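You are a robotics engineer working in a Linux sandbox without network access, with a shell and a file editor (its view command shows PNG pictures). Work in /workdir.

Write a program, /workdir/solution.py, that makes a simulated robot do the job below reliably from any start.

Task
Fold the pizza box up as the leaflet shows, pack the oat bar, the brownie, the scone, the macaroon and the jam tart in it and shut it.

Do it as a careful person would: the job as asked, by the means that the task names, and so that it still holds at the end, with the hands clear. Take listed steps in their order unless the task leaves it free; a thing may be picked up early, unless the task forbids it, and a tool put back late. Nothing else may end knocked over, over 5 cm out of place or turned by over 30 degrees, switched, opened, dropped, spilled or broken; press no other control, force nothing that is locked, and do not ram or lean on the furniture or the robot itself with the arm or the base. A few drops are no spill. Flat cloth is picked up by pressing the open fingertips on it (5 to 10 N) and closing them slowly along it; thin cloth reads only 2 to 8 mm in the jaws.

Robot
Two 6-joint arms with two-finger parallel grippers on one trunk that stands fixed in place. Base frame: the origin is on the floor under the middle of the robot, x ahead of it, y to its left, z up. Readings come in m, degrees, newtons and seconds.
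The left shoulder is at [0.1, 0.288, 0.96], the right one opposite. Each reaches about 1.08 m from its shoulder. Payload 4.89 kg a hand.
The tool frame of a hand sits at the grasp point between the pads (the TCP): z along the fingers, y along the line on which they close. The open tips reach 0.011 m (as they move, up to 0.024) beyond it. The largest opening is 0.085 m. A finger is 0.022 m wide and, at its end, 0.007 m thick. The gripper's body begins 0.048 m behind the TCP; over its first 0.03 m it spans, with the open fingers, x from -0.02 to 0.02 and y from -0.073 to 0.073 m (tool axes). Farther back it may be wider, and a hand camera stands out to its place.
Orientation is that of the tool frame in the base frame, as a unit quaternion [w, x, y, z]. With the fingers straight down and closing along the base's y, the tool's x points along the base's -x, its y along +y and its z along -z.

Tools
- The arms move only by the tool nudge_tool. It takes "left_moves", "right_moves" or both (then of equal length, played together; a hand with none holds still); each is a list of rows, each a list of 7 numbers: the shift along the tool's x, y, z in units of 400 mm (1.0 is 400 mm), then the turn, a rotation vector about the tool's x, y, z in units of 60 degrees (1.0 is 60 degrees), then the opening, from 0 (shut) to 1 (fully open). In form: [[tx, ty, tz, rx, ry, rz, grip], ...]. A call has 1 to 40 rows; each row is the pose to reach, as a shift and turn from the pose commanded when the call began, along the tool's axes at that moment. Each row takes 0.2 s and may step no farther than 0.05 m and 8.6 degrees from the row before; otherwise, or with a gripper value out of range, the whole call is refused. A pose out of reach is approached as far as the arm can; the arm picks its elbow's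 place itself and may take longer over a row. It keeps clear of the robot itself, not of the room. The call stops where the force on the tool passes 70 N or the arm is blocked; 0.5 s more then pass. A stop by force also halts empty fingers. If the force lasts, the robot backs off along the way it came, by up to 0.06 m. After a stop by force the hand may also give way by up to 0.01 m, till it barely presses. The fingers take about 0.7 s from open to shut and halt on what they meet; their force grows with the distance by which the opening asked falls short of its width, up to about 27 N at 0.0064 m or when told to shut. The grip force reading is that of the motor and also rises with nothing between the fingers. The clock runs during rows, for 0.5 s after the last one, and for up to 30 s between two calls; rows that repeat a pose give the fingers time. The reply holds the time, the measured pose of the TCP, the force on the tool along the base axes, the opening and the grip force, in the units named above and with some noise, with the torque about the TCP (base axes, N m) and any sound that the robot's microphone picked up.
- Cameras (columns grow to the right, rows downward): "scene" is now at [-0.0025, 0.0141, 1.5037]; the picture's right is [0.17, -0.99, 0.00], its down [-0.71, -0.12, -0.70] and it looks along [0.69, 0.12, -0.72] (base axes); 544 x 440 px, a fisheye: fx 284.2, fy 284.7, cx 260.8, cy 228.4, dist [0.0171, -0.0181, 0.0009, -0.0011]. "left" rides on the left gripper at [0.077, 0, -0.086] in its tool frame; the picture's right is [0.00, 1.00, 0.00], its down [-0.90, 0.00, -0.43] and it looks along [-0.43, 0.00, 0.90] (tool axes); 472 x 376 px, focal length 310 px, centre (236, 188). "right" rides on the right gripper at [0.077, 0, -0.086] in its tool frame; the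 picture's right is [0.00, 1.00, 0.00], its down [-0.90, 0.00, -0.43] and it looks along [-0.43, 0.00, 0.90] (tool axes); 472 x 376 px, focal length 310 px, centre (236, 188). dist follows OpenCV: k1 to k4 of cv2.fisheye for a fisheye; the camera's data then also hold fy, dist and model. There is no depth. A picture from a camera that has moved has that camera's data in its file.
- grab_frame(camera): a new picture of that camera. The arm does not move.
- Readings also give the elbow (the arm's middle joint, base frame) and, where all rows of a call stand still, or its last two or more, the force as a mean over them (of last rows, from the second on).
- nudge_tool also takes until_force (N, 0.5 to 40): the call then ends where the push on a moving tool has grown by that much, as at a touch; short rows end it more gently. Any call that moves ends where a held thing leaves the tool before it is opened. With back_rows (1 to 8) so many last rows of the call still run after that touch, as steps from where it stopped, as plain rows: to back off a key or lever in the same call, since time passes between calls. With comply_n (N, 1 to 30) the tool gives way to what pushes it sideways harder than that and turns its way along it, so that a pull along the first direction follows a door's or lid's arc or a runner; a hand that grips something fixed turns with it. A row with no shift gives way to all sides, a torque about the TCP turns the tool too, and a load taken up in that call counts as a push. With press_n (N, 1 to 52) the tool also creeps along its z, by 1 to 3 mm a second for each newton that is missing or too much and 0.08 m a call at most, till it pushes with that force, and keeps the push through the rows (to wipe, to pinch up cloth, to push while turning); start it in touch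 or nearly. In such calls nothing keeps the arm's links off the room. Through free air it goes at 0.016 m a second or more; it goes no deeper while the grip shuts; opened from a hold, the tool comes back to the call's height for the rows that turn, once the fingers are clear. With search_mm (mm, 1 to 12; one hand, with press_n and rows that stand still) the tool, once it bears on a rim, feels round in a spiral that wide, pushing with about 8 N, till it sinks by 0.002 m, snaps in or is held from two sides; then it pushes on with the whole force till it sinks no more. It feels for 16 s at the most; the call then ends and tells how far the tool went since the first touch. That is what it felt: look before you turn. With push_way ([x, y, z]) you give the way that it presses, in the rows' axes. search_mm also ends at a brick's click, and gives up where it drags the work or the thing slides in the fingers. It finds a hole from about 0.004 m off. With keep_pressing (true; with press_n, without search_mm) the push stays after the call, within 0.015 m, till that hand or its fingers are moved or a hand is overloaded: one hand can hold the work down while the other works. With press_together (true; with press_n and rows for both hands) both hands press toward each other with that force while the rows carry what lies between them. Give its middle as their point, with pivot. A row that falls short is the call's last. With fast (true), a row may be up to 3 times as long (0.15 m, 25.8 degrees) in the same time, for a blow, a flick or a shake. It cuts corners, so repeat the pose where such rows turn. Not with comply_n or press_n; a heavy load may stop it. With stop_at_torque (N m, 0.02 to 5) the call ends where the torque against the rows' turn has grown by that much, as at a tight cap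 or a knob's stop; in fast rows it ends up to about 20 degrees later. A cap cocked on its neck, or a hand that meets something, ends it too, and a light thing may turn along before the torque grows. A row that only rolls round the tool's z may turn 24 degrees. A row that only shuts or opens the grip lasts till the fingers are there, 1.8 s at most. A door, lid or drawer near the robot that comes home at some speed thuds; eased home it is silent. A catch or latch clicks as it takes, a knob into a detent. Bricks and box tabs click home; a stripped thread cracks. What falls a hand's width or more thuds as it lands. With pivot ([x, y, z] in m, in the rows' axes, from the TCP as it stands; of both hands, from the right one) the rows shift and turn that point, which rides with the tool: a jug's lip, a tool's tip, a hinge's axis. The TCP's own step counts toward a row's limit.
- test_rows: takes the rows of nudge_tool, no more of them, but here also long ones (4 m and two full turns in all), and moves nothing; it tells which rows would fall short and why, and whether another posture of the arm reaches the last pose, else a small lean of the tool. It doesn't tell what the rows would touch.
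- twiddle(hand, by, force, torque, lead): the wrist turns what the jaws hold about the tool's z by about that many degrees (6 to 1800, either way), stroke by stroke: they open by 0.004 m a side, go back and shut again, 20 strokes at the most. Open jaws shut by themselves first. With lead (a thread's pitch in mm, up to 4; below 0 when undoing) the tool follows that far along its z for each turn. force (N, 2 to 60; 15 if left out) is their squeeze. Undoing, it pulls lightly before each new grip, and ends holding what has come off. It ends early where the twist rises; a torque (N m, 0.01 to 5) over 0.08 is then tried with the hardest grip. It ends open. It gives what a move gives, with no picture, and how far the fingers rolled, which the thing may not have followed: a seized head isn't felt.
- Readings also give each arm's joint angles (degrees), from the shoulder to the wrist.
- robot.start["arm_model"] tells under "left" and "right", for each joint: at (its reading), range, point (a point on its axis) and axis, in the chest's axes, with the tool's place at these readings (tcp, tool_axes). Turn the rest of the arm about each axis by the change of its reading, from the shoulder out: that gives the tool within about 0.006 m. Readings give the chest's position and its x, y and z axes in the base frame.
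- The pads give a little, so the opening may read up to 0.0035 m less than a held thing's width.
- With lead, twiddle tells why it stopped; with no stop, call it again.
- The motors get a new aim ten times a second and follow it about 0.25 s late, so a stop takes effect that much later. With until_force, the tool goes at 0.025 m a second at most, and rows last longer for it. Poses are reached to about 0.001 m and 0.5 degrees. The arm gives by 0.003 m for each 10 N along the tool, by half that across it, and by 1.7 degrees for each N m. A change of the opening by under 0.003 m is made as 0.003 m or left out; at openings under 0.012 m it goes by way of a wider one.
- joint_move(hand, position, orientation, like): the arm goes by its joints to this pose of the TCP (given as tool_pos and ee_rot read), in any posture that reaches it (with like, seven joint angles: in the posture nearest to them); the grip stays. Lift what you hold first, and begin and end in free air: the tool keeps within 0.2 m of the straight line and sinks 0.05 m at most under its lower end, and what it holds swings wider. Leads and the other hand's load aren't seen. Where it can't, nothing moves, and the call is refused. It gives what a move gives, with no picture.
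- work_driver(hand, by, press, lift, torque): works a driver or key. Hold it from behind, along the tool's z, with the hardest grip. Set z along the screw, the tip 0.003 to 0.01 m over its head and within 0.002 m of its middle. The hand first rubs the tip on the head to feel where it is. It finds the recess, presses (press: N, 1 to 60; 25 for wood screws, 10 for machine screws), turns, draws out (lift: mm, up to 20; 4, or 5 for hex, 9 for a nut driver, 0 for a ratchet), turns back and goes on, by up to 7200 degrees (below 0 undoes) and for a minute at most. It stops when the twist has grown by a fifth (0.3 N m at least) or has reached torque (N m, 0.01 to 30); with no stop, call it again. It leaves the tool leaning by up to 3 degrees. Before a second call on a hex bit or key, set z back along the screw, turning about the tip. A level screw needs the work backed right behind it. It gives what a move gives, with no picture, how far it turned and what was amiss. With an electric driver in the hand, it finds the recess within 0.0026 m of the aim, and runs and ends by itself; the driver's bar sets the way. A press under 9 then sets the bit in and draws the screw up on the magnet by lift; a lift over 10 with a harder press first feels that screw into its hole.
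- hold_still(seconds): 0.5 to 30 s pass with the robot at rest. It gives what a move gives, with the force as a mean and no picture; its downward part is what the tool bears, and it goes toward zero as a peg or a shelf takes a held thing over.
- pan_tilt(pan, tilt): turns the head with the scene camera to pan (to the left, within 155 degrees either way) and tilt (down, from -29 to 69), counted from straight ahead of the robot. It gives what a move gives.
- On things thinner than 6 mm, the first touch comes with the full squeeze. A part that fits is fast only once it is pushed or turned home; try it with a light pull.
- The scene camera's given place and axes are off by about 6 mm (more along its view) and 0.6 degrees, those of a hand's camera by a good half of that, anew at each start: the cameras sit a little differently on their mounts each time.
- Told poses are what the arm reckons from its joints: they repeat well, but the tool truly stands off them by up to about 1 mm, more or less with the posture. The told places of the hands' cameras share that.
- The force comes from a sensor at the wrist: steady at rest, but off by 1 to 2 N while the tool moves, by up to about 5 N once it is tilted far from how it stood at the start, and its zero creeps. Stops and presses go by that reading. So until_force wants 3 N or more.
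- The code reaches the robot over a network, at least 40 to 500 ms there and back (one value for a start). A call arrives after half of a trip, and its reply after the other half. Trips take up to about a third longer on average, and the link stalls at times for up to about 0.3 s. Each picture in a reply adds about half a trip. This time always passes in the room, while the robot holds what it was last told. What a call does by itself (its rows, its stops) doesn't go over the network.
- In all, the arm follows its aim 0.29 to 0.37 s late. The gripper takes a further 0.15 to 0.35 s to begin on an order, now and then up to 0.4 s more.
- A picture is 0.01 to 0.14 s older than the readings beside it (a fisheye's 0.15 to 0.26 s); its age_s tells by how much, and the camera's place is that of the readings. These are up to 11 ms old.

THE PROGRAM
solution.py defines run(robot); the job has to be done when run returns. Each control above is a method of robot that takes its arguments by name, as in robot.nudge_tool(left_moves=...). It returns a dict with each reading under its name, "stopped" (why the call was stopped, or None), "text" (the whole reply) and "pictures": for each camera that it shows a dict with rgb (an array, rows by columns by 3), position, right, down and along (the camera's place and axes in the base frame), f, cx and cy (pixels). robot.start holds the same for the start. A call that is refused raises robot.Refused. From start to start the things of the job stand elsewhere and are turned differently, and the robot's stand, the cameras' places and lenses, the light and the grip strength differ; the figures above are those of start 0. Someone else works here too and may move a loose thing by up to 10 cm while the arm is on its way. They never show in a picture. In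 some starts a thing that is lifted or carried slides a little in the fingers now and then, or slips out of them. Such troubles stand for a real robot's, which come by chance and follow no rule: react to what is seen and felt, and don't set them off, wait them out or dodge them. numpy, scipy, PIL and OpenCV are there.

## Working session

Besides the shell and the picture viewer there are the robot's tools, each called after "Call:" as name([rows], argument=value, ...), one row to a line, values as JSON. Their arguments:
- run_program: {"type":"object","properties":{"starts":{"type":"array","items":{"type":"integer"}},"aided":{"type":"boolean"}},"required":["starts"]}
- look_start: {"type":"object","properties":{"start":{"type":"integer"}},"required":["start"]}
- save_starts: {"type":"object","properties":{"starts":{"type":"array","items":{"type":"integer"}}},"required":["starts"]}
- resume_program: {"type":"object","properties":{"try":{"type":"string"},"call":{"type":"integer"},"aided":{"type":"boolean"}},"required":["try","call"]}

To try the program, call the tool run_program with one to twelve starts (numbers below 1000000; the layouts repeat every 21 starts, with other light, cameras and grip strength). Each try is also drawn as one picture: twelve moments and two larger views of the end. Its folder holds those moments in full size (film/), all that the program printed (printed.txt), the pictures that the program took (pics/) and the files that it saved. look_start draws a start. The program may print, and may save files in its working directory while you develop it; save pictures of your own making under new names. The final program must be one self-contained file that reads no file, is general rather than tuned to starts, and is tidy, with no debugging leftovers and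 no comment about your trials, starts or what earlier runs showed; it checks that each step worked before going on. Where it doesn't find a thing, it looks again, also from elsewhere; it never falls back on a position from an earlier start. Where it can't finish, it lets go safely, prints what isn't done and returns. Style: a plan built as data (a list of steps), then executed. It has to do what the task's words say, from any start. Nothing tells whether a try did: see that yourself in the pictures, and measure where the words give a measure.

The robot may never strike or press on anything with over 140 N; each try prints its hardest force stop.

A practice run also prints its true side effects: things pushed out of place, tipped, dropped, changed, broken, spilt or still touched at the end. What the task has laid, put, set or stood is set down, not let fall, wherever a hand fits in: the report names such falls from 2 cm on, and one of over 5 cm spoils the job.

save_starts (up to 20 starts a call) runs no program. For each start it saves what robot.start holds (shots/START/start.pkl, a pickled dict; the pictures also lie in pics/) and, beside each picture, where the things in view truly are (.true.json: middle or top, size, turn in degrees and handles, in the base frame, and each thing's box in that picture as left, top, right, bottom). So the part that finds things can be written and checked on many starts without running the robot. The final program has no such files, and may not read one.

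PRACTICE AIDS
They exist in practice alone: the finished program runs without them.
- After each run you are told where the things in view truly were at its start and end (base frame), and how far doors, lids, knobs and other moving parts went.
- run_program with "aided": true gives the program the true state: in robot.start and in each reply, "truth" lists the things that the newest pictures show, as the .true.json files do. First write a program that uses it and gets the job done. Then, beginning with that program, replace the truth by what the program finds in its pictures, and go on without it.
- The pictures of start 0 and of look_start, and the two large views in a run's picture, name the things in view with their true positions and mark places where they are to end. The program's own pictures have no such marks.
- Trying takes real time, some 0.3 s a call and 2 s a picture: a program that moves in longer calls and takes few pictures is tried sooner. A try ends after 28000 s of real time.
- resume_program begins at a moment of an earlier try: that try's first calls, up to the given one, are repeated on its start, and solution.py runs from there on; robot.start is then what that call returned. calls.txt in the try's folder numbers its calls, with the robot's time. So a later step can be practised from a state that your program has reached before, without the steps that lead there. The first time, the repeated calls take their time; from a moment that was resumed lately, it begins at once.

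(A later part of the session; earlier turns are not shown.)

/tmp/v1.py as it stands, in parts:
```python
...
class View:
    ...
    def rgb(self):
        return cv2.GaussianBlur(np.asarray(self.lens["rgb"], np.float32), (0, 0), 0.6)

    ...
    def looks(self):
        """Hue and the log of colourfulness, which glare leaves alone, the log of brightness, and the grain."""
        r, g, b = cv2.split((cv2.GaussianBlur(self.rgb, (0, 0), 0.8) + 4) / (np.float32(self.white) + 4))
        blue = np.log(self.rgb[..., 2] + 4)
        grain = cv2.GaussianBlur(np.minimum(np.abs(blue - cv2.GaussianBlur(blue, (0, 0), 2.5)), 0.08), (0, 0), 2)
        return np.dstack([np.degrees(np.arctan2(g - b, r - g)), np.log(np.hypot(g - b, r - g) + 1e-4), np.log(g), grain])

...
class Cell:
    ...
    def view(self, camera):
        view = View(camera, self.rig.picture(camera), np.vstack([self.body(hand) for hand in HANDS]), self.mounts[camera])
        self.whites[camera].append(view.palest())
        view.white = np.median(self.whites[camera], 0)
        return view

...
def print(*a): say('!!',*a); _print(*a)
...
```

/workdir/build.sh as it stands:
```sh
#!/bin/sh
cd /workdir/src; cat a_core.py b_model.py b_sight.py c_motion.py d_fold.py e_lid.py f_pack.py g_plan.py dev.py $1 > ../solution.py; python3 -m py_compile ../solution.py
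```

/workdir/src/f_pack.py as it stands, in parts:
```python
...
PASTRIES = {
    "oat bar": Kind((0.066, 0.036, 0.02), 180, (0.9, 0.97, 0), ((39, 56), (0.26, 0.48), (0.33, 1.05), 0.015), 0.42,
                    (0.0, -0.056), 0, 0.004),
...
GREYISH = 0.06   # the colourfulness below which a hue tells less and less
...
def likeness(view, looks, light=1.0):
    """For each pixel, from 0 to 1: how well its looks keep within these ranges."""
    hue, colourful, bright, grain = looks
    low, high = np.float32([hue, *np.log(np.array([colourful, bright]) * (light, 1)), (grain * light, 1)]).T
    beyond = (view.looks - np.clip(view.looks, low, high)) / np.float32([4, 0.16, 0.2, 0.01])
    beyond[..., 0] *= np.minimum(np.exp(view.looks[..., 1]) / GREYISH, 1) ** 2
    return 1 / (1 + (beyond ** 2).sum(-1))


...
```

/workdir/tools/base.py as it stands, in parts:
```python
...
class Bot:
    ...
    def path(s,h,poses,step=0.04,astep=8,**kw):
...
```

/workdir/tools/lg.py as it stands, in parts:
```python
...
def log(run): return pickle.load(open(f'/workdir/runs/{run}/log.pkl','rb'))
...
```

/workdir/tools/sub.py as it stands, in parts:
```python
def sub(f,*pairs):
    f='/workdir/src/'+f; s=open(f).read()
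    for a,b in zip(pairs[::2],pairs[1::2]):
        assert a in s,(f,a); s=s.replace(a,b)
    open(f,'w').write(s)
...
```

```bash
cd /workdir && cat src/g_plan.py src/dev.py src/exp2.py; cat /tmp/ev.py; cat tools/pdata.py; ls runs | tail -30
```

```text
# ---------------------------------------------------------------- the plan

class Step(NamedTuple):
    says: str
    action: object
    arguments: tuple = ()


AT_EDGE = 0.058     # from the table's edge to the base's middle while the lid has to overhang
BASE = [(0, 0), (0, 0.025), (0, -0.025), (0.02, 0.045), (0.02, -0.045), (-0.02, 0.045), (-0.02, -0.045)]
BASE_BACK = [(0, -0.02), (0, -0.04), (0.025, -0.035), (-0.02, -0.035), (0, 0)]
BASE_FRONT = [(0, 0.02), (0, 0.04), (0.025, 0.035), (-0.02, 0.035), (0, 0)]
LID = [(0, -0.23), (0.02, -0.23), (0, -0.19), (-0.02, -0.2), (0, -0.27)]

PLAN = [
    Step("find the blank", survey),
    Step("fold the near side up", fold_up, ("near side", (-0.05, 0, 0.05, -0.07), [(0.02, 0.02), (0.04, 0), *BASE], 81, 75)),
    Step("draw the blank to the table's edge", slide, ("near side", AT_EDGE, 0.245, 0.04, 0.39)),
    Step("fold the far side up", fold_up, ("far side", (0.05, 0, -0.05), [(-0.018, -0.02), (-0.018, 0.02), *BASE], 81, 75)),
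    Step("fold the far front ear in", fold_ear, ("far front ear", BASE_BACK, 147)),
    Step("fold the near front ear in", fold_ear, ("near front ear", BASE_BACK, 147)),
    Step("fold the near back ear in", fold_ear, ("near back ear", BASE_FRONT, 153)),
    Step("fold the far back ear in", fold_ear, ("far back ear", BASE_FRONT, 153)),
    Step("stand the front wall up", raise_front, (BASE_BACK,)),
    Step("roll the front wall over its ears and lock it", roll_wall, (BASE_BACK,)),
    Step("push the locked wall all the way down", seat_wall),
    Step("bring the lid within reach of both hands", slide, ("front wall", AT_EDGE, 0.13, 0.13)),
    Step("fold the back wall up", raise_lid, (BASE_FRONT, 1)),
    Step("lay the lid on the table", lay_lid, (BASE_FRONT,)),
    Step("fold the near wing up", fold_up, ("near wing", (0.012, 0.05, -0.025, -0.05), LID, 90.5, 86.5)),
    Step("fold the far wing up", fold_up, ("far wing", (-0.012, -0.05, 0.025, 0.05), LID, 90.5, 86.5)),
    Step("fold the flap up", fold_up, ("flap", (0, 0.025), LID, 71, 64)),
    Step("raise the lid", raise_lid, (BASE_FRONT, 9)),
    Step("push the box fully onto the table", slide, ("front wall", 0.11, 0.14, 0.13)),
    *(Step(f"pack the {name}", pack, (name,)) for name in PASTRIES),
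    Step("see that all five are in the box", count_pastries),
    Step("shut the lid", shut_lid),
    Step("take the hands away", clear_hands),
]
ATTEMPTS = 5


def withdraw(cell):
    """Take both hands out of whatever they are at, the holding one last."""
    for hand in sorted(HANDS, key=lambda hand: hand == cell.holder) if cell.table else ():
        try:
            if hand == cell.holder:
                cell.let_go()
            cell.rig.back_out(hand, cell.top + CLEAR)
        except Failed as trouble:
            print(f"while backing out, {trouble}")


def carry_out(cell, step):
    cell.springs = []
    for attempt in range(ATTEMPTS):
        cell.doubt = 0.003 * attempt
        try:
            if attempt and step.action is not survey:
                find_again(cell)
            if step.action not in (slide, clear_hands) and adrift(cell, 0.03):
                slide(cell, *cell.berth[0])
            step.action(cell, *step.arguments)
            return True
        except (Failed, cell.rig.robot.Refused) as trouble:
            print(f"{step.says}: {trouble}")
            if isinstance(trouble, Blocked):
                cell.widen()
            cell.unsure = cell.springs
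            withdraw(cell)
    return False


def run(robot):
    cell = Cell(robot)
    for done, step in enumerate(PLAN):
        if not carry_out(cell, step):
            print("Not done:", "; ".join(rest.says for rest in PLAN[done:]))
            return
    print("The box is folded, packed and shut.")


# ---- development aids
NAMES={n:'pizza box '+n.replace('near wing','right lid wing').replace('far wing','left lid wing').replace('near','right').replace('far','left').replace('flap','lid flap') for n in PANELS if n!='base'}
SHORT={n:''.join(w[0] for w in n.split()) for n in NAMES}; SHORT.update({'far wing':'fwg','near wing':'nwg','flap':'flap','lid':'lid'})
SEEN={}; LOG=[]; TRUTH={}
def note(*a): say('   #',*[np.round(x,4) if isinstance(x,(np.ndarray,float)) else x for x in a])
def say(*a): TRACE.append(' '.join(map(str,a)))
def truth_of(cell,r):
    T={t['name']:t for t in r.get('truth',[])}; TRUTH.update(T)
    ch={SHORT[n]:round(T[k]['now']) for n,k in NAMES.items() if k in T and abs(T[k]['now']-SEEN.get(n,0))>(0.6 if STEP[0].startswith('shut') else 1.5)}
    SEEN.update({n:T[k]['now'] for n,k in NAMES.items() if k in T and SHORT[n] in ch})
    if ch: say('     true',ch)
    return T
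def true_pose(T):
    M={'pizza box':('centre',0,0),'pizza box right side':('pivot',-0.0915,0),'pizza box left side':('pivot',0.0915,0),'pizza box front wall':('pivot',0,0.0965),'pizza box back wall':('pivot',0,-0.0965)}
    A=np.array([v[1:] for k,v in M.items() if k in T]); B=np.array([T[k][v[0]][:2] for k,v in M.items() if k in T])
    if len(A)<2: return None
    a,b=A-A.mean(0),B-B.mean(0); psi=math.degrees(math.atan2((a[:,0]*b[:,1]-a[:,1]*b[:,0]).sum(),(a*b).sum()))
    return B.mean(0)-turn(Z,psi)[:2,:2]@A.mean(0),psi
VAR=[0]
def variant(k): return (VAR[0]>>k)&1
def probe(cell,cam=None):
    if cam: cell.view(cam)
def probe_pastries(cell,found):
    T=getattr(cell,'T',{})
    say('     spot',len(LOG)-1,{n:(((p.foot-[*T[n]['centre'][:2],T[n]['foot_top_z'][0]])*1000).round().tolist() if n in T else '?') for n,p in found.items()},'missed',[n for n in PASTRIES if n in T and n not in found])
def _view(self,camera):
    self.rig.wait(0.6); r=self.rig.robot.grab_frame(camera=camera); self.T=truth_of(self,r)
    v=View(camera,r['pictures'][camera],np.vstack([self.body(h) for h in HANDS]),self.mounts[camera])
    self.whites[camera].append(v.palest()); v.white=np.median(self.whites[camera],0)
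    LOG.append(dict(camera=camera,picture=r['pictures'][camera],arms=v.arms,mount=self.mounts[camera].copy(),truth=self.T,step=STEP[0],t=self.rig.reading.get('t'),
                    carton=self.carton and (self.carton.centre,self.carton.yaw,dict(self.carton.angles)),table=self.table and tuple(self.table),fixtures={k:tuple(b) for k,b in self.fixtures.items()},
                    pastries={k:tuple(b) for k,b in self.pastries.items()},packed=dict(self.packed),aim={h:tuple(p) for h,p in self.rig.aim.items()}))
    return v
Cell.view=_view
def error(cell):
    tp=true_pose(getattr(cell,'T',{}))
    return '' if tp is None else 'err %s %.1f'%(((cell.carton.centre[:2]-tp[0])*1000).round(1),cell.carton.yaw-tp[1])
_fit=Cell.fit
def fit_logged(self,view,watch):
    c=self.carton; ok=_fit(self,view,watch); LOG[-1]['watch']=watch
    say('     look',len(LOG)-1,view.name,'ok' if ok else 'BAD','moved',((self.carton.centre-c.centre)*1000).round(1)[:2],error(self),{SHORT[n]:round(self.carton.angles[n]) for o in watch for n in o} or '')
    return ok
Cell.fit=fit_logged
STEP=['']; SNAPS={}; TRACE=[]; COUNT=[0]; RESUME=None; ONLY=None
class Proxy:
    def __init__(s,robot): s._r=robot; s.start=dict(robot.start); s.Refused=robot.Refused
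    def __getattr__(s,name):
        def call(**k):
            import inspect
            r=getattr(s._r,name)(**k); COUNT[0]+=1
            h=[h for h in HANDS if h+'_moves' in k]; f=lambda v,n=4:np.round(np.array(v,float),n).tolist()
            who='<'.join(x.function for x in inspect.stack(0)[1:6] if x.function not in('move','shift','carry_out','run'))
            line=f"{COUNT[0]} {r.get('t','')} {name if not h else h[0]} {who}"
            if h and name!='test_rows':
                h=h[0]; o={a:b for a,b in k.items() if 'moves' not in a and a!='push_way'}
                line+=f" n{len(k[h+'_moves'])} {o or ''} p{f(r[h+'_tool_pos'])} F{f(r[h+'_force'],1)} w{r[h+'_gripper_width']} g{r[h+'_finger_force']} oF{f(r[OTHER[h]+'_force'],0)} {r['stopped'] or ''} {[l for l in r['text'].splitlines() if l.startswith('heard') or 'short' in l or 'reach' in l] or ''}"
            TRACE.append(line); return r
        return call
def snapshot(cell):
    d={k:v for k,v in cell.__dict__.items() if k not in('rig','T','carton','table','fixtures','pastries')}
    d.update(carton=cell.carton and (cell.carton.centre,cell.carton.yaw,dict(cell.carton.angles)),table=cell.table and tuple(cell.table),fixtures={k:tuple(b) for k,b in cell.fixtures.items()},pastries={k:tuple(b) for k,b in cell.pastries.items()},aim={h:tuple(p) for h,p in cell.rig.aim.items()},offset=cell.rig.offset,call=COUNT[0])
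    import copy; return copy.deepcopy(d)
def restore(cell,d):
    d=dict(d); COUNT[0]=d.pop('call'); aim=d.pop('aim',None); d.pop('step',None)
    cell.rig.offset=d.pop('offset',cell.rig.offset); d['mounts']={k:np.r_[v,0,0][:8] for k,v in d['mounts'].items()}
    if aim: cell.rig.aim={h:Pose(*p) for h,p in aim.items()}
    d.update(carton=Carton(*d['carton']),table=Table(*d['table']),fixtures={k:Block(*b) for k,b in d['fixtures'].items()},pastries={k:Pastry(*b) for k,b in d['pastries'].items()})
    cell.__dict__.update(d)
_carry_out=carry_out
def carry_out(cell,step):
    global RESUME
    if RESUME:
        if step.says!=RESUME['step']: return True
        restore(cell,RESUME); RESUME=None
    if STEP[0] and STEP[0]==ONLY: SNAPS[step.says]=snapshot(cell); raise SystemExit
    SNAPS[step.says]=snapshot(cell); TRACE.append('== '+step.says)
    STEP[0]=step.says; ok=_carry_out(cell,step)
    if step.action is survey and ok:
        say('    #',error(cell),'top %.4f'%cell.top,'table',cell.table.corner[:2].round(3),round(cell.table.length,3),round(cell.table.depth,3),{h[0]:(o[:2]*1000).round(1).tolist() for h,o in cell.rig.offset.items()})
    return ok
_run=run
_print=print
def print(*a): say('!!',*a); _print(*a)
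def run(robot):
    import pickle
    robot=Proxy(robot); VAR[0]=int(np.asarray(robot.start['pictures']['left']['rgb'],np.int64).sum()%4) if not RESUME else 3; say('variant',VAR[0])
    if RESUME: robot.start['pictures']={h:dict(rgb=np.zeros((376,472,3),np.uint8),**RESUME['lens'][h]) for h in HANDS}
    lens={h:{k:v for k,v in robot.start['pictures'][h].items() if k!='rgb'} for h in HANDS}
    try: _run(robot)
    except SystemExit: pass
    finally:
        with open('log.pkl','wb') as f: pickle.dump(LOG,f)
        with open('snaps.pkl','wb') as f: pickle.dump({k:{**v,'lens':lens} for k,v in SNAPS.items()},f)
        with open('trace.txt','w') as f: f.write('\n'.join(TRACE)+'\n')
def truth_line(cell,name):
    t=cell.T.get(name); print('   truth',name,t and [t[k] for k in ('centre','yaw','tilt')])
def stand_up(cell,name):
    rig,kind=cell.rig,PASTRIES[name]; pastry=seek(cell,name); truth_line(cell,name)
    def stroke(_,roll,lean,spin):
        lengthwise=kind.turns==180
        length,width=kind.size[1::-1] if lengthwise else kind.size[:2]
        grip=width/STROKE; x,y=swing(X,Y,pastry.yaw+roll+90*lengthwise); R=axes(leaning(x,lean),x)
        tips=-R[:,2]*tip_depth(grip)-0.006*math.tan(math.radians(lean))*x
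        take=Pose(pastry.foot+tips*[1,1,0]+(0.003+tip_reach(R,-Z,grip))*Z,R,min(1,grip+0.014/STROKE))
        mid=pastry.foot+kind.size[2]/2*Z; arc=[]
        for t in np.linspace(0,1,8):
            T=turn(Z,spin*t)@turn(y,-76*t*np.sign(lean)); arc.append(Pose(mid+0.03*Z+T@(take.p-mid),T@R,grip-kind.squeeze/STROKE))
        put=arc[-1].shifted((length/2+0.002-kind.size[2]/2-0.03)*Z)
        return 0.00005*abs(spin),[take.shifted(0.08*Z),take,*arc,put,put.shifted(0.08*Z)]
    hand,ch,_,(above,take,*arc,put,away)=cell.alone(stroke,[(0,180) if kind.turns==180 else (0,90,180,270),(43,-43,36,-36),range(-180,181,30)],things_round(cell,name),without=['board'])
    lower(rig,hand,take); rig.grip(hand,arc[0].grip,dwell=4); rig.move(hand,arc,step=0.02); rig.move(hand,[put],step=0.002,until_force=3.5)
    rig.grip(hand,take.grip,dwell=2); rig.shift(hand,0.09*Z,step=0.02)
    cell.fallen[name]=pastry.foot+np.random.default_rng(int(rig.reading['t'])).normal(0,0.02,3)
def lay(cell,name):
    p=seek(cell,name); print('seen',p); truth_line(cell,name)
    p=seek_lying(cell,name); print('then',p); truth_line(cell,name)
PLAN=[PLAN[0]]+[s for n in('brownie','oat bar') for s in(Step('stand '+n,lambda c,n:attempt(stand_up,c,n),(n,)),Step('lay '+n,lambda c,n:attempt(lay,c,n),(n,)))]
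def attempt(f,c,n):
    try: f(c,n)
    except Failed as e: print(f.__name__,n,'failed',e); withdraw(c)
import sys,os,time; sys.path.insert(0,'/workdir/tools')
from pdata import *
if os.environ.get('G'): S.GREYISH=float(os.environ['G'])
CL={('065_start438','left'),('056_start369','left'),('065_start444','left'),('065_start457','right')}
res=collections.defaultdict(list); n=0
for tag,v,T,e in views(['056_start369','056_start371','056_start366','065_']):
    run,k=tag.split(':'); clipped=(run,v.name) in CL
    if not e['step'].startswith(('pack','see')) or int(k)%(1 if clipped else 6) or v.place[2]<0.98: continue
    if run=='065_start457' and int(k)>70: continue
    F={}
    for s,nm,p in S.rate_pastries(v,S.Table(*e['table']),S.Carton(*e['carton']),S.Block(*e['fixtures']['board']),{}):
        if nm not in F and all(np.linalg.norm(p.foot-o[1].foot)>0.03 for o in F.values()) and s>0.1: F[nm]=(s,p)
    for nm,kind in S.PASTRIES.items():
        t=T.get(nm); s,p=F.get(nm,(0,None)); c=t and np.array([*t['centre'][:2],t['foot_top_z'][0]])
        right=t and p and np.linalg.norm((p.foot-c)[:2])<0.008
        if p and not right: res[nm,'false'].append((round(float(s),2),tag))
        if t and not t['tilt'] and c[2]<0.756 and 0.24<np.linalg.norm(c-v.place)<0.38 and v.sees(S.grid(c+[0,0,0.015],S.X,(0.04,0.04),0.02)).all(): res[nm,'clip' if clipped else 'true'].append((round(float(s),2) if right else 0,tag))
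for nm,kind in S.PASTRIES.items():
    o=f'{nm} sure {kind.sure}'
    for g in('true','clip'): a=sorted(res[nm,g]); o+=f" | {g} n{len(a)} miss {sum(x[0]<=kind.sure for x in a)} p10/50 {np.percentile([x[0] for x in a],(10,50)).round(2)}"
    print(o,'| false',sorted(res[nm,'false'])[::-1][:3], '| low', sorted(res[nm,'true']+res[nm,'clip'])[:3])
import sys,glob,json,pickle,os,collections; sys.path.insert(0,'/workdir/tools')
from lg import *
def views(prefixes=()):
    for f in sorted(glob.glob('/workdir/runs/*/log.pkl')):
        run=f.split('/')[-2]
        if int(run[:3])<34 or prefixes and not any(a in run for a in prefixes): continue
        W=collections.defaultdict(list)
        for k,e in enumerate(pickle.load(open(f,'rb'))):
            if run.startswith('043') and k>=12: continue
            v=S.View(e['camera'],e['picture'],e['arms'],e['mount']); W[v.name].append(v.palest()); v.white=np.median(W[v.name],0)
            if e['camera']!='scene' and e['step'][:4]!='shut' and any(n in e['truth'] for n in S.PASTRIES) and e['carton']:
                yield f'{run}:{k}',v,e['truth'],e
def found(v,e):
    F={}
    for edges,n,p in S.rate_pastries(v,S.Table(*e['table']),S.Carton(*e['carton']),S.Block(*e['fixtures']['board'])):
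        if n not in F and all(np.linalg.norm(p.foot-o[1].foot)>0.03 for o in F.values()): F[n]=(edges,p)
    return F
058_start434
058_start436
058_start437
058_start438
058_start439
058_start440
059_start433
060_start433
061_start371
062_start371
063_start360
063_start363
063_start365
063_start366
064_start360
064_start363
064_start365
064_start366
065_start422
065_start433
065_start438
065_start439
065_start444
065_start446
065_start447
065_start449
065_start453
065_start455
065_start457
065_start461
```

```bash
cd /workdir && python3 - <<'E'
import sys; sys.path.insert(0,'tools')
from sub import *
sub('f_pack.py','((39, 56), (0.26, 0.48), (0.33, 1.05), 0.015)','((39, 68), (0.26, 0.48), (0.33, 1.05), 0.015)',
 '''    beyond[..., 0] *= np.minimum(np.exp(view.looks[..., 1]) / GREYISH, 1) ** 2
''','''    beyond[..., 0] *= np.minimum(np.exp(view.looks[..., 1]) / GREYISH, 1) ** 2
    beyond[..., 0] /= 1 + 3 * ((view.rgb[..., 0] > 250) & (beyond[..., 0] > 0))
''','''how well its looks keep within these ranges."""''','''how well its looks keep within these ranges. Overexposed red shifts the hue up."""''')
E
./build.sh; time python3 /tmp/ev.py; cat /tmp/crop.py /tmp/mont.py; cat tools/lg.py
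```

```text
oat bar sure 0.42 | true n22 miss 0 p10/50 [0.84 0.91] | clip n36 miss 0 p10/50 [0.75 0.86] | false [(0.17, '065_start446:108')] | low [(0.55, '056_start369:73'), (0.65, '056_start369:43'), (0.65, '056_start369:45')]
brownie sure 0.3 | true n23 miss 0 p10/50 [0.66 0.8 ] | clip n34 miss 0 p10/50 [0.61 0.77] | false [(0.17, '056_start371:84'), (0.15, '065_start457:68'), (0.15, '065_start457:66')] | low [(0.52, '065_start438:64'), (0.53, '065_start438:55'), (0.55, '065_start438:46')]
scone sure 0.46 | true n23 miss 0 p10/50 [0.64 0.83] | clip n20 miss 1 p10/50 [0.65 0.8 ] | false [(0.14, '065_start446:90'), (0.1, '065_start457:70'), (0.1, '065_start446:108')] | low [(0.43, '065_start438:75'), (0.49, '056_start366:78'), (0.63, '065_start444:90')]
macaroon sure 0.28 | true n26 miss 0 p10/50 [0.59 0.64] | clip n27 miss 0 p10/50 [0.44 0.63] | false [(0.16, '065_start457:64'), (0.16, '065_start457:62'), (0.15, '065_start457:59')] | low [(0.33, '056_start369:72'), (0.4, '065_start438:89'), (0.43, '065_start438:82')]
jam tart sure 0.3 | true n16 miss 0 p10/50 [0.66 0.86] | clip n16 miss 0 p10/50 [0.52 0.74] | false [] | low [(0.41, '056_start369:81'), (0.46, '065_start438:91'), (0.57, '065_start438:78')]
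import sys; sys.path.insert(0,'/workdir/tools')
from lg import *
from PIL import Image,ImageDraw
rows=[]
for spec in sys.argv[1:]:
    run,name,step,skip=spec.split(':'); L=log(run); ims=[]
    for k,e in enumerate(L):
        t=e['truth'].get(name)
        if e['step'].startswith(step) and t and e['camera']!='scene' and k>=int(skip):
            v=S.View(e['camera'],e['picture'],e['arms'],e['mount']); u,w=v.pixels(np.array(t['centre'])).astype(int); im=np.pad(e['picture']['rgb'],((60,60),(60,60),(0,0)))
            if 20<u<452 and 20<w<356:
                i=Image.fromarray(im[w:w+120,u:u+120]).resize((200,200)); ImageDraw.Draw(i).text((2,2),f"{k} tilt{t['tilt']}",fill=(255,0,0)); ims.append(np.array(i))
    ims=(ims+[np.zeros((200,200,3),np.uint8)]*7)[:7]; rows.append(np.hstack(ims))
Image.fromarray(np.vstack(rows)).save('/tmp/m.png')
import sys,cv2,numpy as np
out,cols,scale=sys.argv[1],int(sys.argv[2]),float(sys.argv[3])
ims=[]
for f in sys.argv[4:]:
    im=cv2.imread(f); im=cv2.resize(im,(int(472*scale),int(376*scale)),interpolation=cv2.INTER_CUBIC if scale>1 else cv2.INTER_AREA)
    cv2.putText(im,'/'.join(f.split('/')[-3::2]),(4,14),0,0.45,(0,0,255),1); ims.append(im)
while len(ims)%cols: ims.append(ims[0]*0)
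cv2.imwrite(out,np.vstack([np.hstack(ims[i:i+cols]) for i in range(0,len(ims),cols)]))
import sys,pickle,numpy as np
sys.path.insert(0,'/workdir/tools')
from mock import load
S=load()
def log(run): return pickle.load(open(f'/workdir/runs/{run}/log.pkl','rb'))
_init=S.View.__init__
S.View.__init__=lambda s,n,p,a,m:_init(s,n,p,a,np.r_[m,0,0][:8])
real	0m49.978s
user	0m49.004s
sys	0m0.778s
```

```bash
cd /workdir && python3 - <<'E'
import sys; sys.path.insert(0,'tools')
from lg import *
import numpy as np
for run,nm in (('065_start446','jam tart'),('063_start360','scone')):
    L=log(run)
    print(run,len(L))
    for k,e in enumerate(L):
        t=e['truth'].get(nm)
        if t and t['tilt']>20: print(k,e['camera'],e['step'],t['centre'],t['yaw'],t['tilt'],np.round(e['picture']['position'],2),t.get('box'))
    print(t, e['carton'][:2])
E
```

```text
065_start446 143
76 left pack the jam tart [0.692, 0.194, 0.766] 138.0 85 [0.74 0.26 0.91] None
77 scene pack the jam tart [0.692, 0.194, 0.766] 138.0 85 [-0.    0.01  1.5 ] None
78 scene pack the jam tart [0.692, 0.194, 0.766] 138.0 85 [-0.    0.01  1.5 ] None
79 right pack the jam tart [0.692, 0.194, 0.766] 138.0 85 [0.62 0.04 1.04] None
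80 scene pack the jam tart [0.692, 0.194, 0.766] 138.0 85 [-0.    0.01  1.5 ] None
81 right pack the jam tart [0.692, 0.194, 0.766] 138.0 85 [0.71 0.22 1.06] None
82 right pack the jam tart [0.692, 0.194, 0.766] 138.0 85 [0.71 0.12 1.05] None
83 left pack the jam tart [0.692, 0.194, 0.766] 138.0 85 [0.84 0.5  1.06] None
84 right pack the jam tart [0.692, 0.194, 0.766] 138.0 85 [0.71 0.19 1.05] None
85 left pack the jam tart [0.692, 0.194, 0.766] 138.0 85 [0.78 0.43 1.05] None
86 right pack the jam tart [0.692, 0.194, 0.766] 138.0 85 [0.78 0.16 1.06] None
87 left pack the jam tart [0.692, 0.194, 0.766] 138.0 85 [0.75 0.51 1.06] None
88 left pack the jam tart [0.692, 0.194, 0.766] 138.0 85 [0.93 0.51 1.06] None
89 left pack the jam tart [0.692, 0.194, 0.766] 138.0 85 [0.76 0.31 1.06] None
90 left pack the jam tart [0.692, 0.194, 0.766] 138.0 85 [0.86 0.25 1.05] None
91 left pack the jam tart [0.692, 0.194, 0.766] 138.0 85 [0.77 0.1  1.06] None
92 left pack the jam tart [0.692, 0.194, 0.766] 138.0 85 [0.86 0.06 1.05] None
93 left pack the jam tart [0.692, 0.194, 0.766] 138.0 85 [ 0.78 -0.11  1.06] None
94 left pack the jam tart [0.692, 0.194, 0.766] 138.0 85 [ 0.91 -0.03  1.04] None
95 scene pack the jam tart [0.692, 0.194, 0.766] 138.0 85 [-0.    0.01  1.5 ] None
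96 scene pack the jam tart [0.692, 0.194, 0.766] 138.0 85 [-0.    0.01  1.5 ] None
97 right pack the jam tart [0.692, 0.194, 0.766] 138.0 85 [0.85 0.12 1.05] None
98 scene pack the jam tart [0.692, 0.194, 0.766] 138.0 85 [-0.    0.01  1.5 ] None
99 left pack the jam tart [0.692, 0.194, 0.766] 138.0 85 [0.89 0.45 1.05] None
100 right pack the jam tart [0.692, 0.194, 0.766] 138.0 85 [0.71 0.19 1.05] None
101 left pack the jam tart [0.692, 0.194, 0.766] 138.0 85 [0.78 0.43 1.05] None
102 left pack the jam tart [0.692, 0.194, 0.766] 138.0 85 [0.76 0.17 1.06] None
103 left pack the jam tart [0.692, 0.194, 0.766] 138.0 85 [0.75 0.51 1.06] None
104 left pack the jam tart [0.692, 0.194, 0.766] 138.0 85 [0.93 0.51 1.06] None
105 left pack the jam tart [0.692, 0.194, 0.766] 138.0 85 [0.76 0.31 1.06] None
106 left pack the jam tart [0.692, 0.194, 0.766] 138.0 85 [0.86 0.25 1.05] None
107 left pack the jam tart [0.692, 0.194, 0.766] 138.0 85 [0.77 0.1  1.06] None
108 left pack the jam tart [0.692, 0.194, 0.766] 138.0 85 [0.86 0.06 1.05] None
109 left pack the jam tart [0.692, 0.194, 0.766] 138.0 85 [ 0.78 -0.11  1.06] None
110 left pack the jam tart [0.692, 0.194, 0.766] 138.0 85 [ 0.91 -0.03  1.04] None
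111 scene pack the jam tart [0.692, 0.194, 0.766] 138.0 85 [-0.    0.01  1.5 ] None
112 scene pack the jam tart [0.692, 0.194, 0.766] 138.0 85 [-0.    0.01  1.5 ] None
113 left pack the jam tart [0.692, 0.194, 0.766] 138.0 85 [0.63 0.23 1.04] None
114 scene pack the jam tart [0.692, 0.194, 0.766] 138.0 85 [-0.    0.01  1.5 ] None
115 left pack the jam tart [0.692, 0.194, 0.766] 138.0 85 [0.89 0.45 1.05] None
116 left pack the jam tart [0.692, 0.194, 0.766] 138.0 85 [0.67 0.13 1.05] None
117 left pack the jam tart [0.692, 0.194, 0.766] 138.0 85 [0.84 0.5  1.06] None
118 left pack the jam tart [0.692, 0.194, 0.766] 138.0 85 [0.78 0.11 1.05] None
119 left pack the jam tart [0.692, 0.194, 0.766] 138.0 85 [0.8  0.46 1.06] None
120 left pack the jam tart [0.692, 0.194, 0.766] 138.0 85 [0.98 0.46 1.05] None
121 left pack the jam tart [0.692, 0.194, 0.766] 138.0 85 [0.74 0.22 1.06] None
122 left pack the jam tart [0.692, 0.194, 0.766] 138.0 85 [0.96 0.33 1.05] None
123 left pack the jam tart [0.692, 0.194, 0.766] 138.0 85 [0.77 0.1  1.06] None
124 left pack the jam tart [0.692, 0.194, 0.766] 138.0 85 [ 0.89 -0.01  1.05] None
125 left pack the jam tart [0.692, 0.194, 0.766] 138.0 85 [ 0.79 -0.18  1.05] None
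126 left pack the jam tart [0.692, 0.194, 0.766] 138.0 85 [ 0.91 -0.03  1.04] None
127 scene pack the jam tart [0.692, 0.194, 0.766] 138.0 85 [-0.    0.01  1.5 ] None
128 scene pack the jam tart [0.692, 0.194, 0.766] 138.0 85 [-0.    0.01  1.5 ] None
129 right pack the jam tart [0.692, 0.194, 0.766] 138.0 85 [0.67 0.11 1.06] None
130 scene pack the jam tart [0.692, 0.194, 0.766] 138.0 85 [-0.    0.01  1.5 ] None
131 left pack the jam tart [0.692, 0.194, 0.766] 138.0 85 [0.84 0.37 1.05] None
132 left pack the jam tart [0.692, 0.194, 0.766] 138.0 85 [0.79 0.1  1.06] None
133 left pack the jam tart [0.692, 0.194, 0.766] 138.0 85 [0.84 0.5  1.06] None
134 left pack the jam tart [0.692, 0.194, 0.766] 138.0 85 [0.79 0.1  1.05] None
135 left pack the jam tart [0.692, 0.194, 0.766] 138.0 85 [0.8  0.46 1.06] None
136 left pack the jam tart [0.692, 0.194, 0.766] 138.0 85 [0.98 0.46 1.05] None
137 left pack the jam tart [0.692, 0.194, 0.766] 138.0 85 [0.78 0.33 1.05] None
138 left pack the jam tart [0.692, 0.194, 0.766] 138.0 85 [0.96 0.33 1.05] None
139 left pack the jam tart [0.692, 0.194, 0.766] 138.0 85 [0.8  0.04 1.06] None
140 left pack the jam tart [0.692, 0.194, 0.766] 138.0 85 [0.81 0.12 1.03] None
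141 left pack the jam tart [0.692, 0.194, 0.766] 138.0 85 [ 0.78 -0.11  1.06] None
142 right pack the jam tart [0.692, 0.194, 0.766] 138.0 85 [ 0.88 -0.23  1.04] None
{'name': 'jam tart', 'centre': [0.692, 0.194, 0.766], 'size': [0.049, 0.049, 0.02], 'yaw': 138.0, 'tilt': 85, 'foot_top_z': [0.737, 0.795]} (array([0.73803701, 0.12962063, 0.73985164]), np.float64(0.19953481815295254))
063_start360 30
16 right lay scone [0.862, -0.146, 0.773] -173.0 95 [ 0.84 -0.1   1.06] None
17 right lay scone [0.862, -0.146, 0.773] -173.0 95 [ 0.8  -0.19  1.05] None
18 right lay scone [0.862, -0.146, 0.773] -173.0 95 [ 0.93 -0.06  1.06] None
19 right lay scone [0.862, -0.146, 0.773] -173.0 95 [ 0.63 -0.33  1.06] None
20 right lay scone [0.862, -0.146, 0.773] -173.0 95 [ 0.93 -0.06  1.06] None
21 right lay scone [0.862, -0.146, 0.773] -173.0 95 [ 0.63 -0.33  1.06] None
22 right lay scone [0.862, -0.146, 0.773] -173.0 95 [ 0.91 -0.02  1.06] None
23 right lay scone [0.862, -0.146, 0.773] -173.0 95 [ 0.96 -0.13  1.04] None
24 right lay scone [0.862, -0.146, 0.773] -173.0 95 [ 0.77 -0.16  1.06] None
25 right lay scone [0.862, -0.146, 0.773] -173.0 95 [ 0.89 -0.2   1.03] None
26 right lay scone [0.862, -0.146, 0.773] -173.0 95 [ 0.64 -0.3   1.06] None
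27 right lay scone [0.862, -0.146, 0.773] -173.0 95 [ 0.71 -0.47  1.06] None
28 right lay scone [0.862, -0.146, 0.773] -173.0 95 [ 0.54 -0.49  1.06] None
29 right lay scone [0.862, -0.146, 0.773] -173.0 95 [ 0.57 -0.59  1.06] None
{'name': 'scone', 'centre': [0.862, -0.146, 0.773], 'size': [0.05, 0.051, 0.025], 'yaw': -173.0, 'tilt': 95, 'foot_top_z': [0.738, 0.808]} (array([ 0.62899023, -0.37795748,  0.73975039]), np.float64(-30.12662428160365))
```

```bash
cd /workdir && python3 /tmp/crop.py "065_start446:jam tart:pack:79" "065_start446:jam tart:pack:100" "065_start446:jam tart:pack:116" "063_start360:scone:lay:16"; grep -n -i "slip\|left the\|thud\|fell" runs/05[0-9]*/printed.txt runs/06[0-9]*/printed.txt | cut -c1-170
```

```text
(no output)
```

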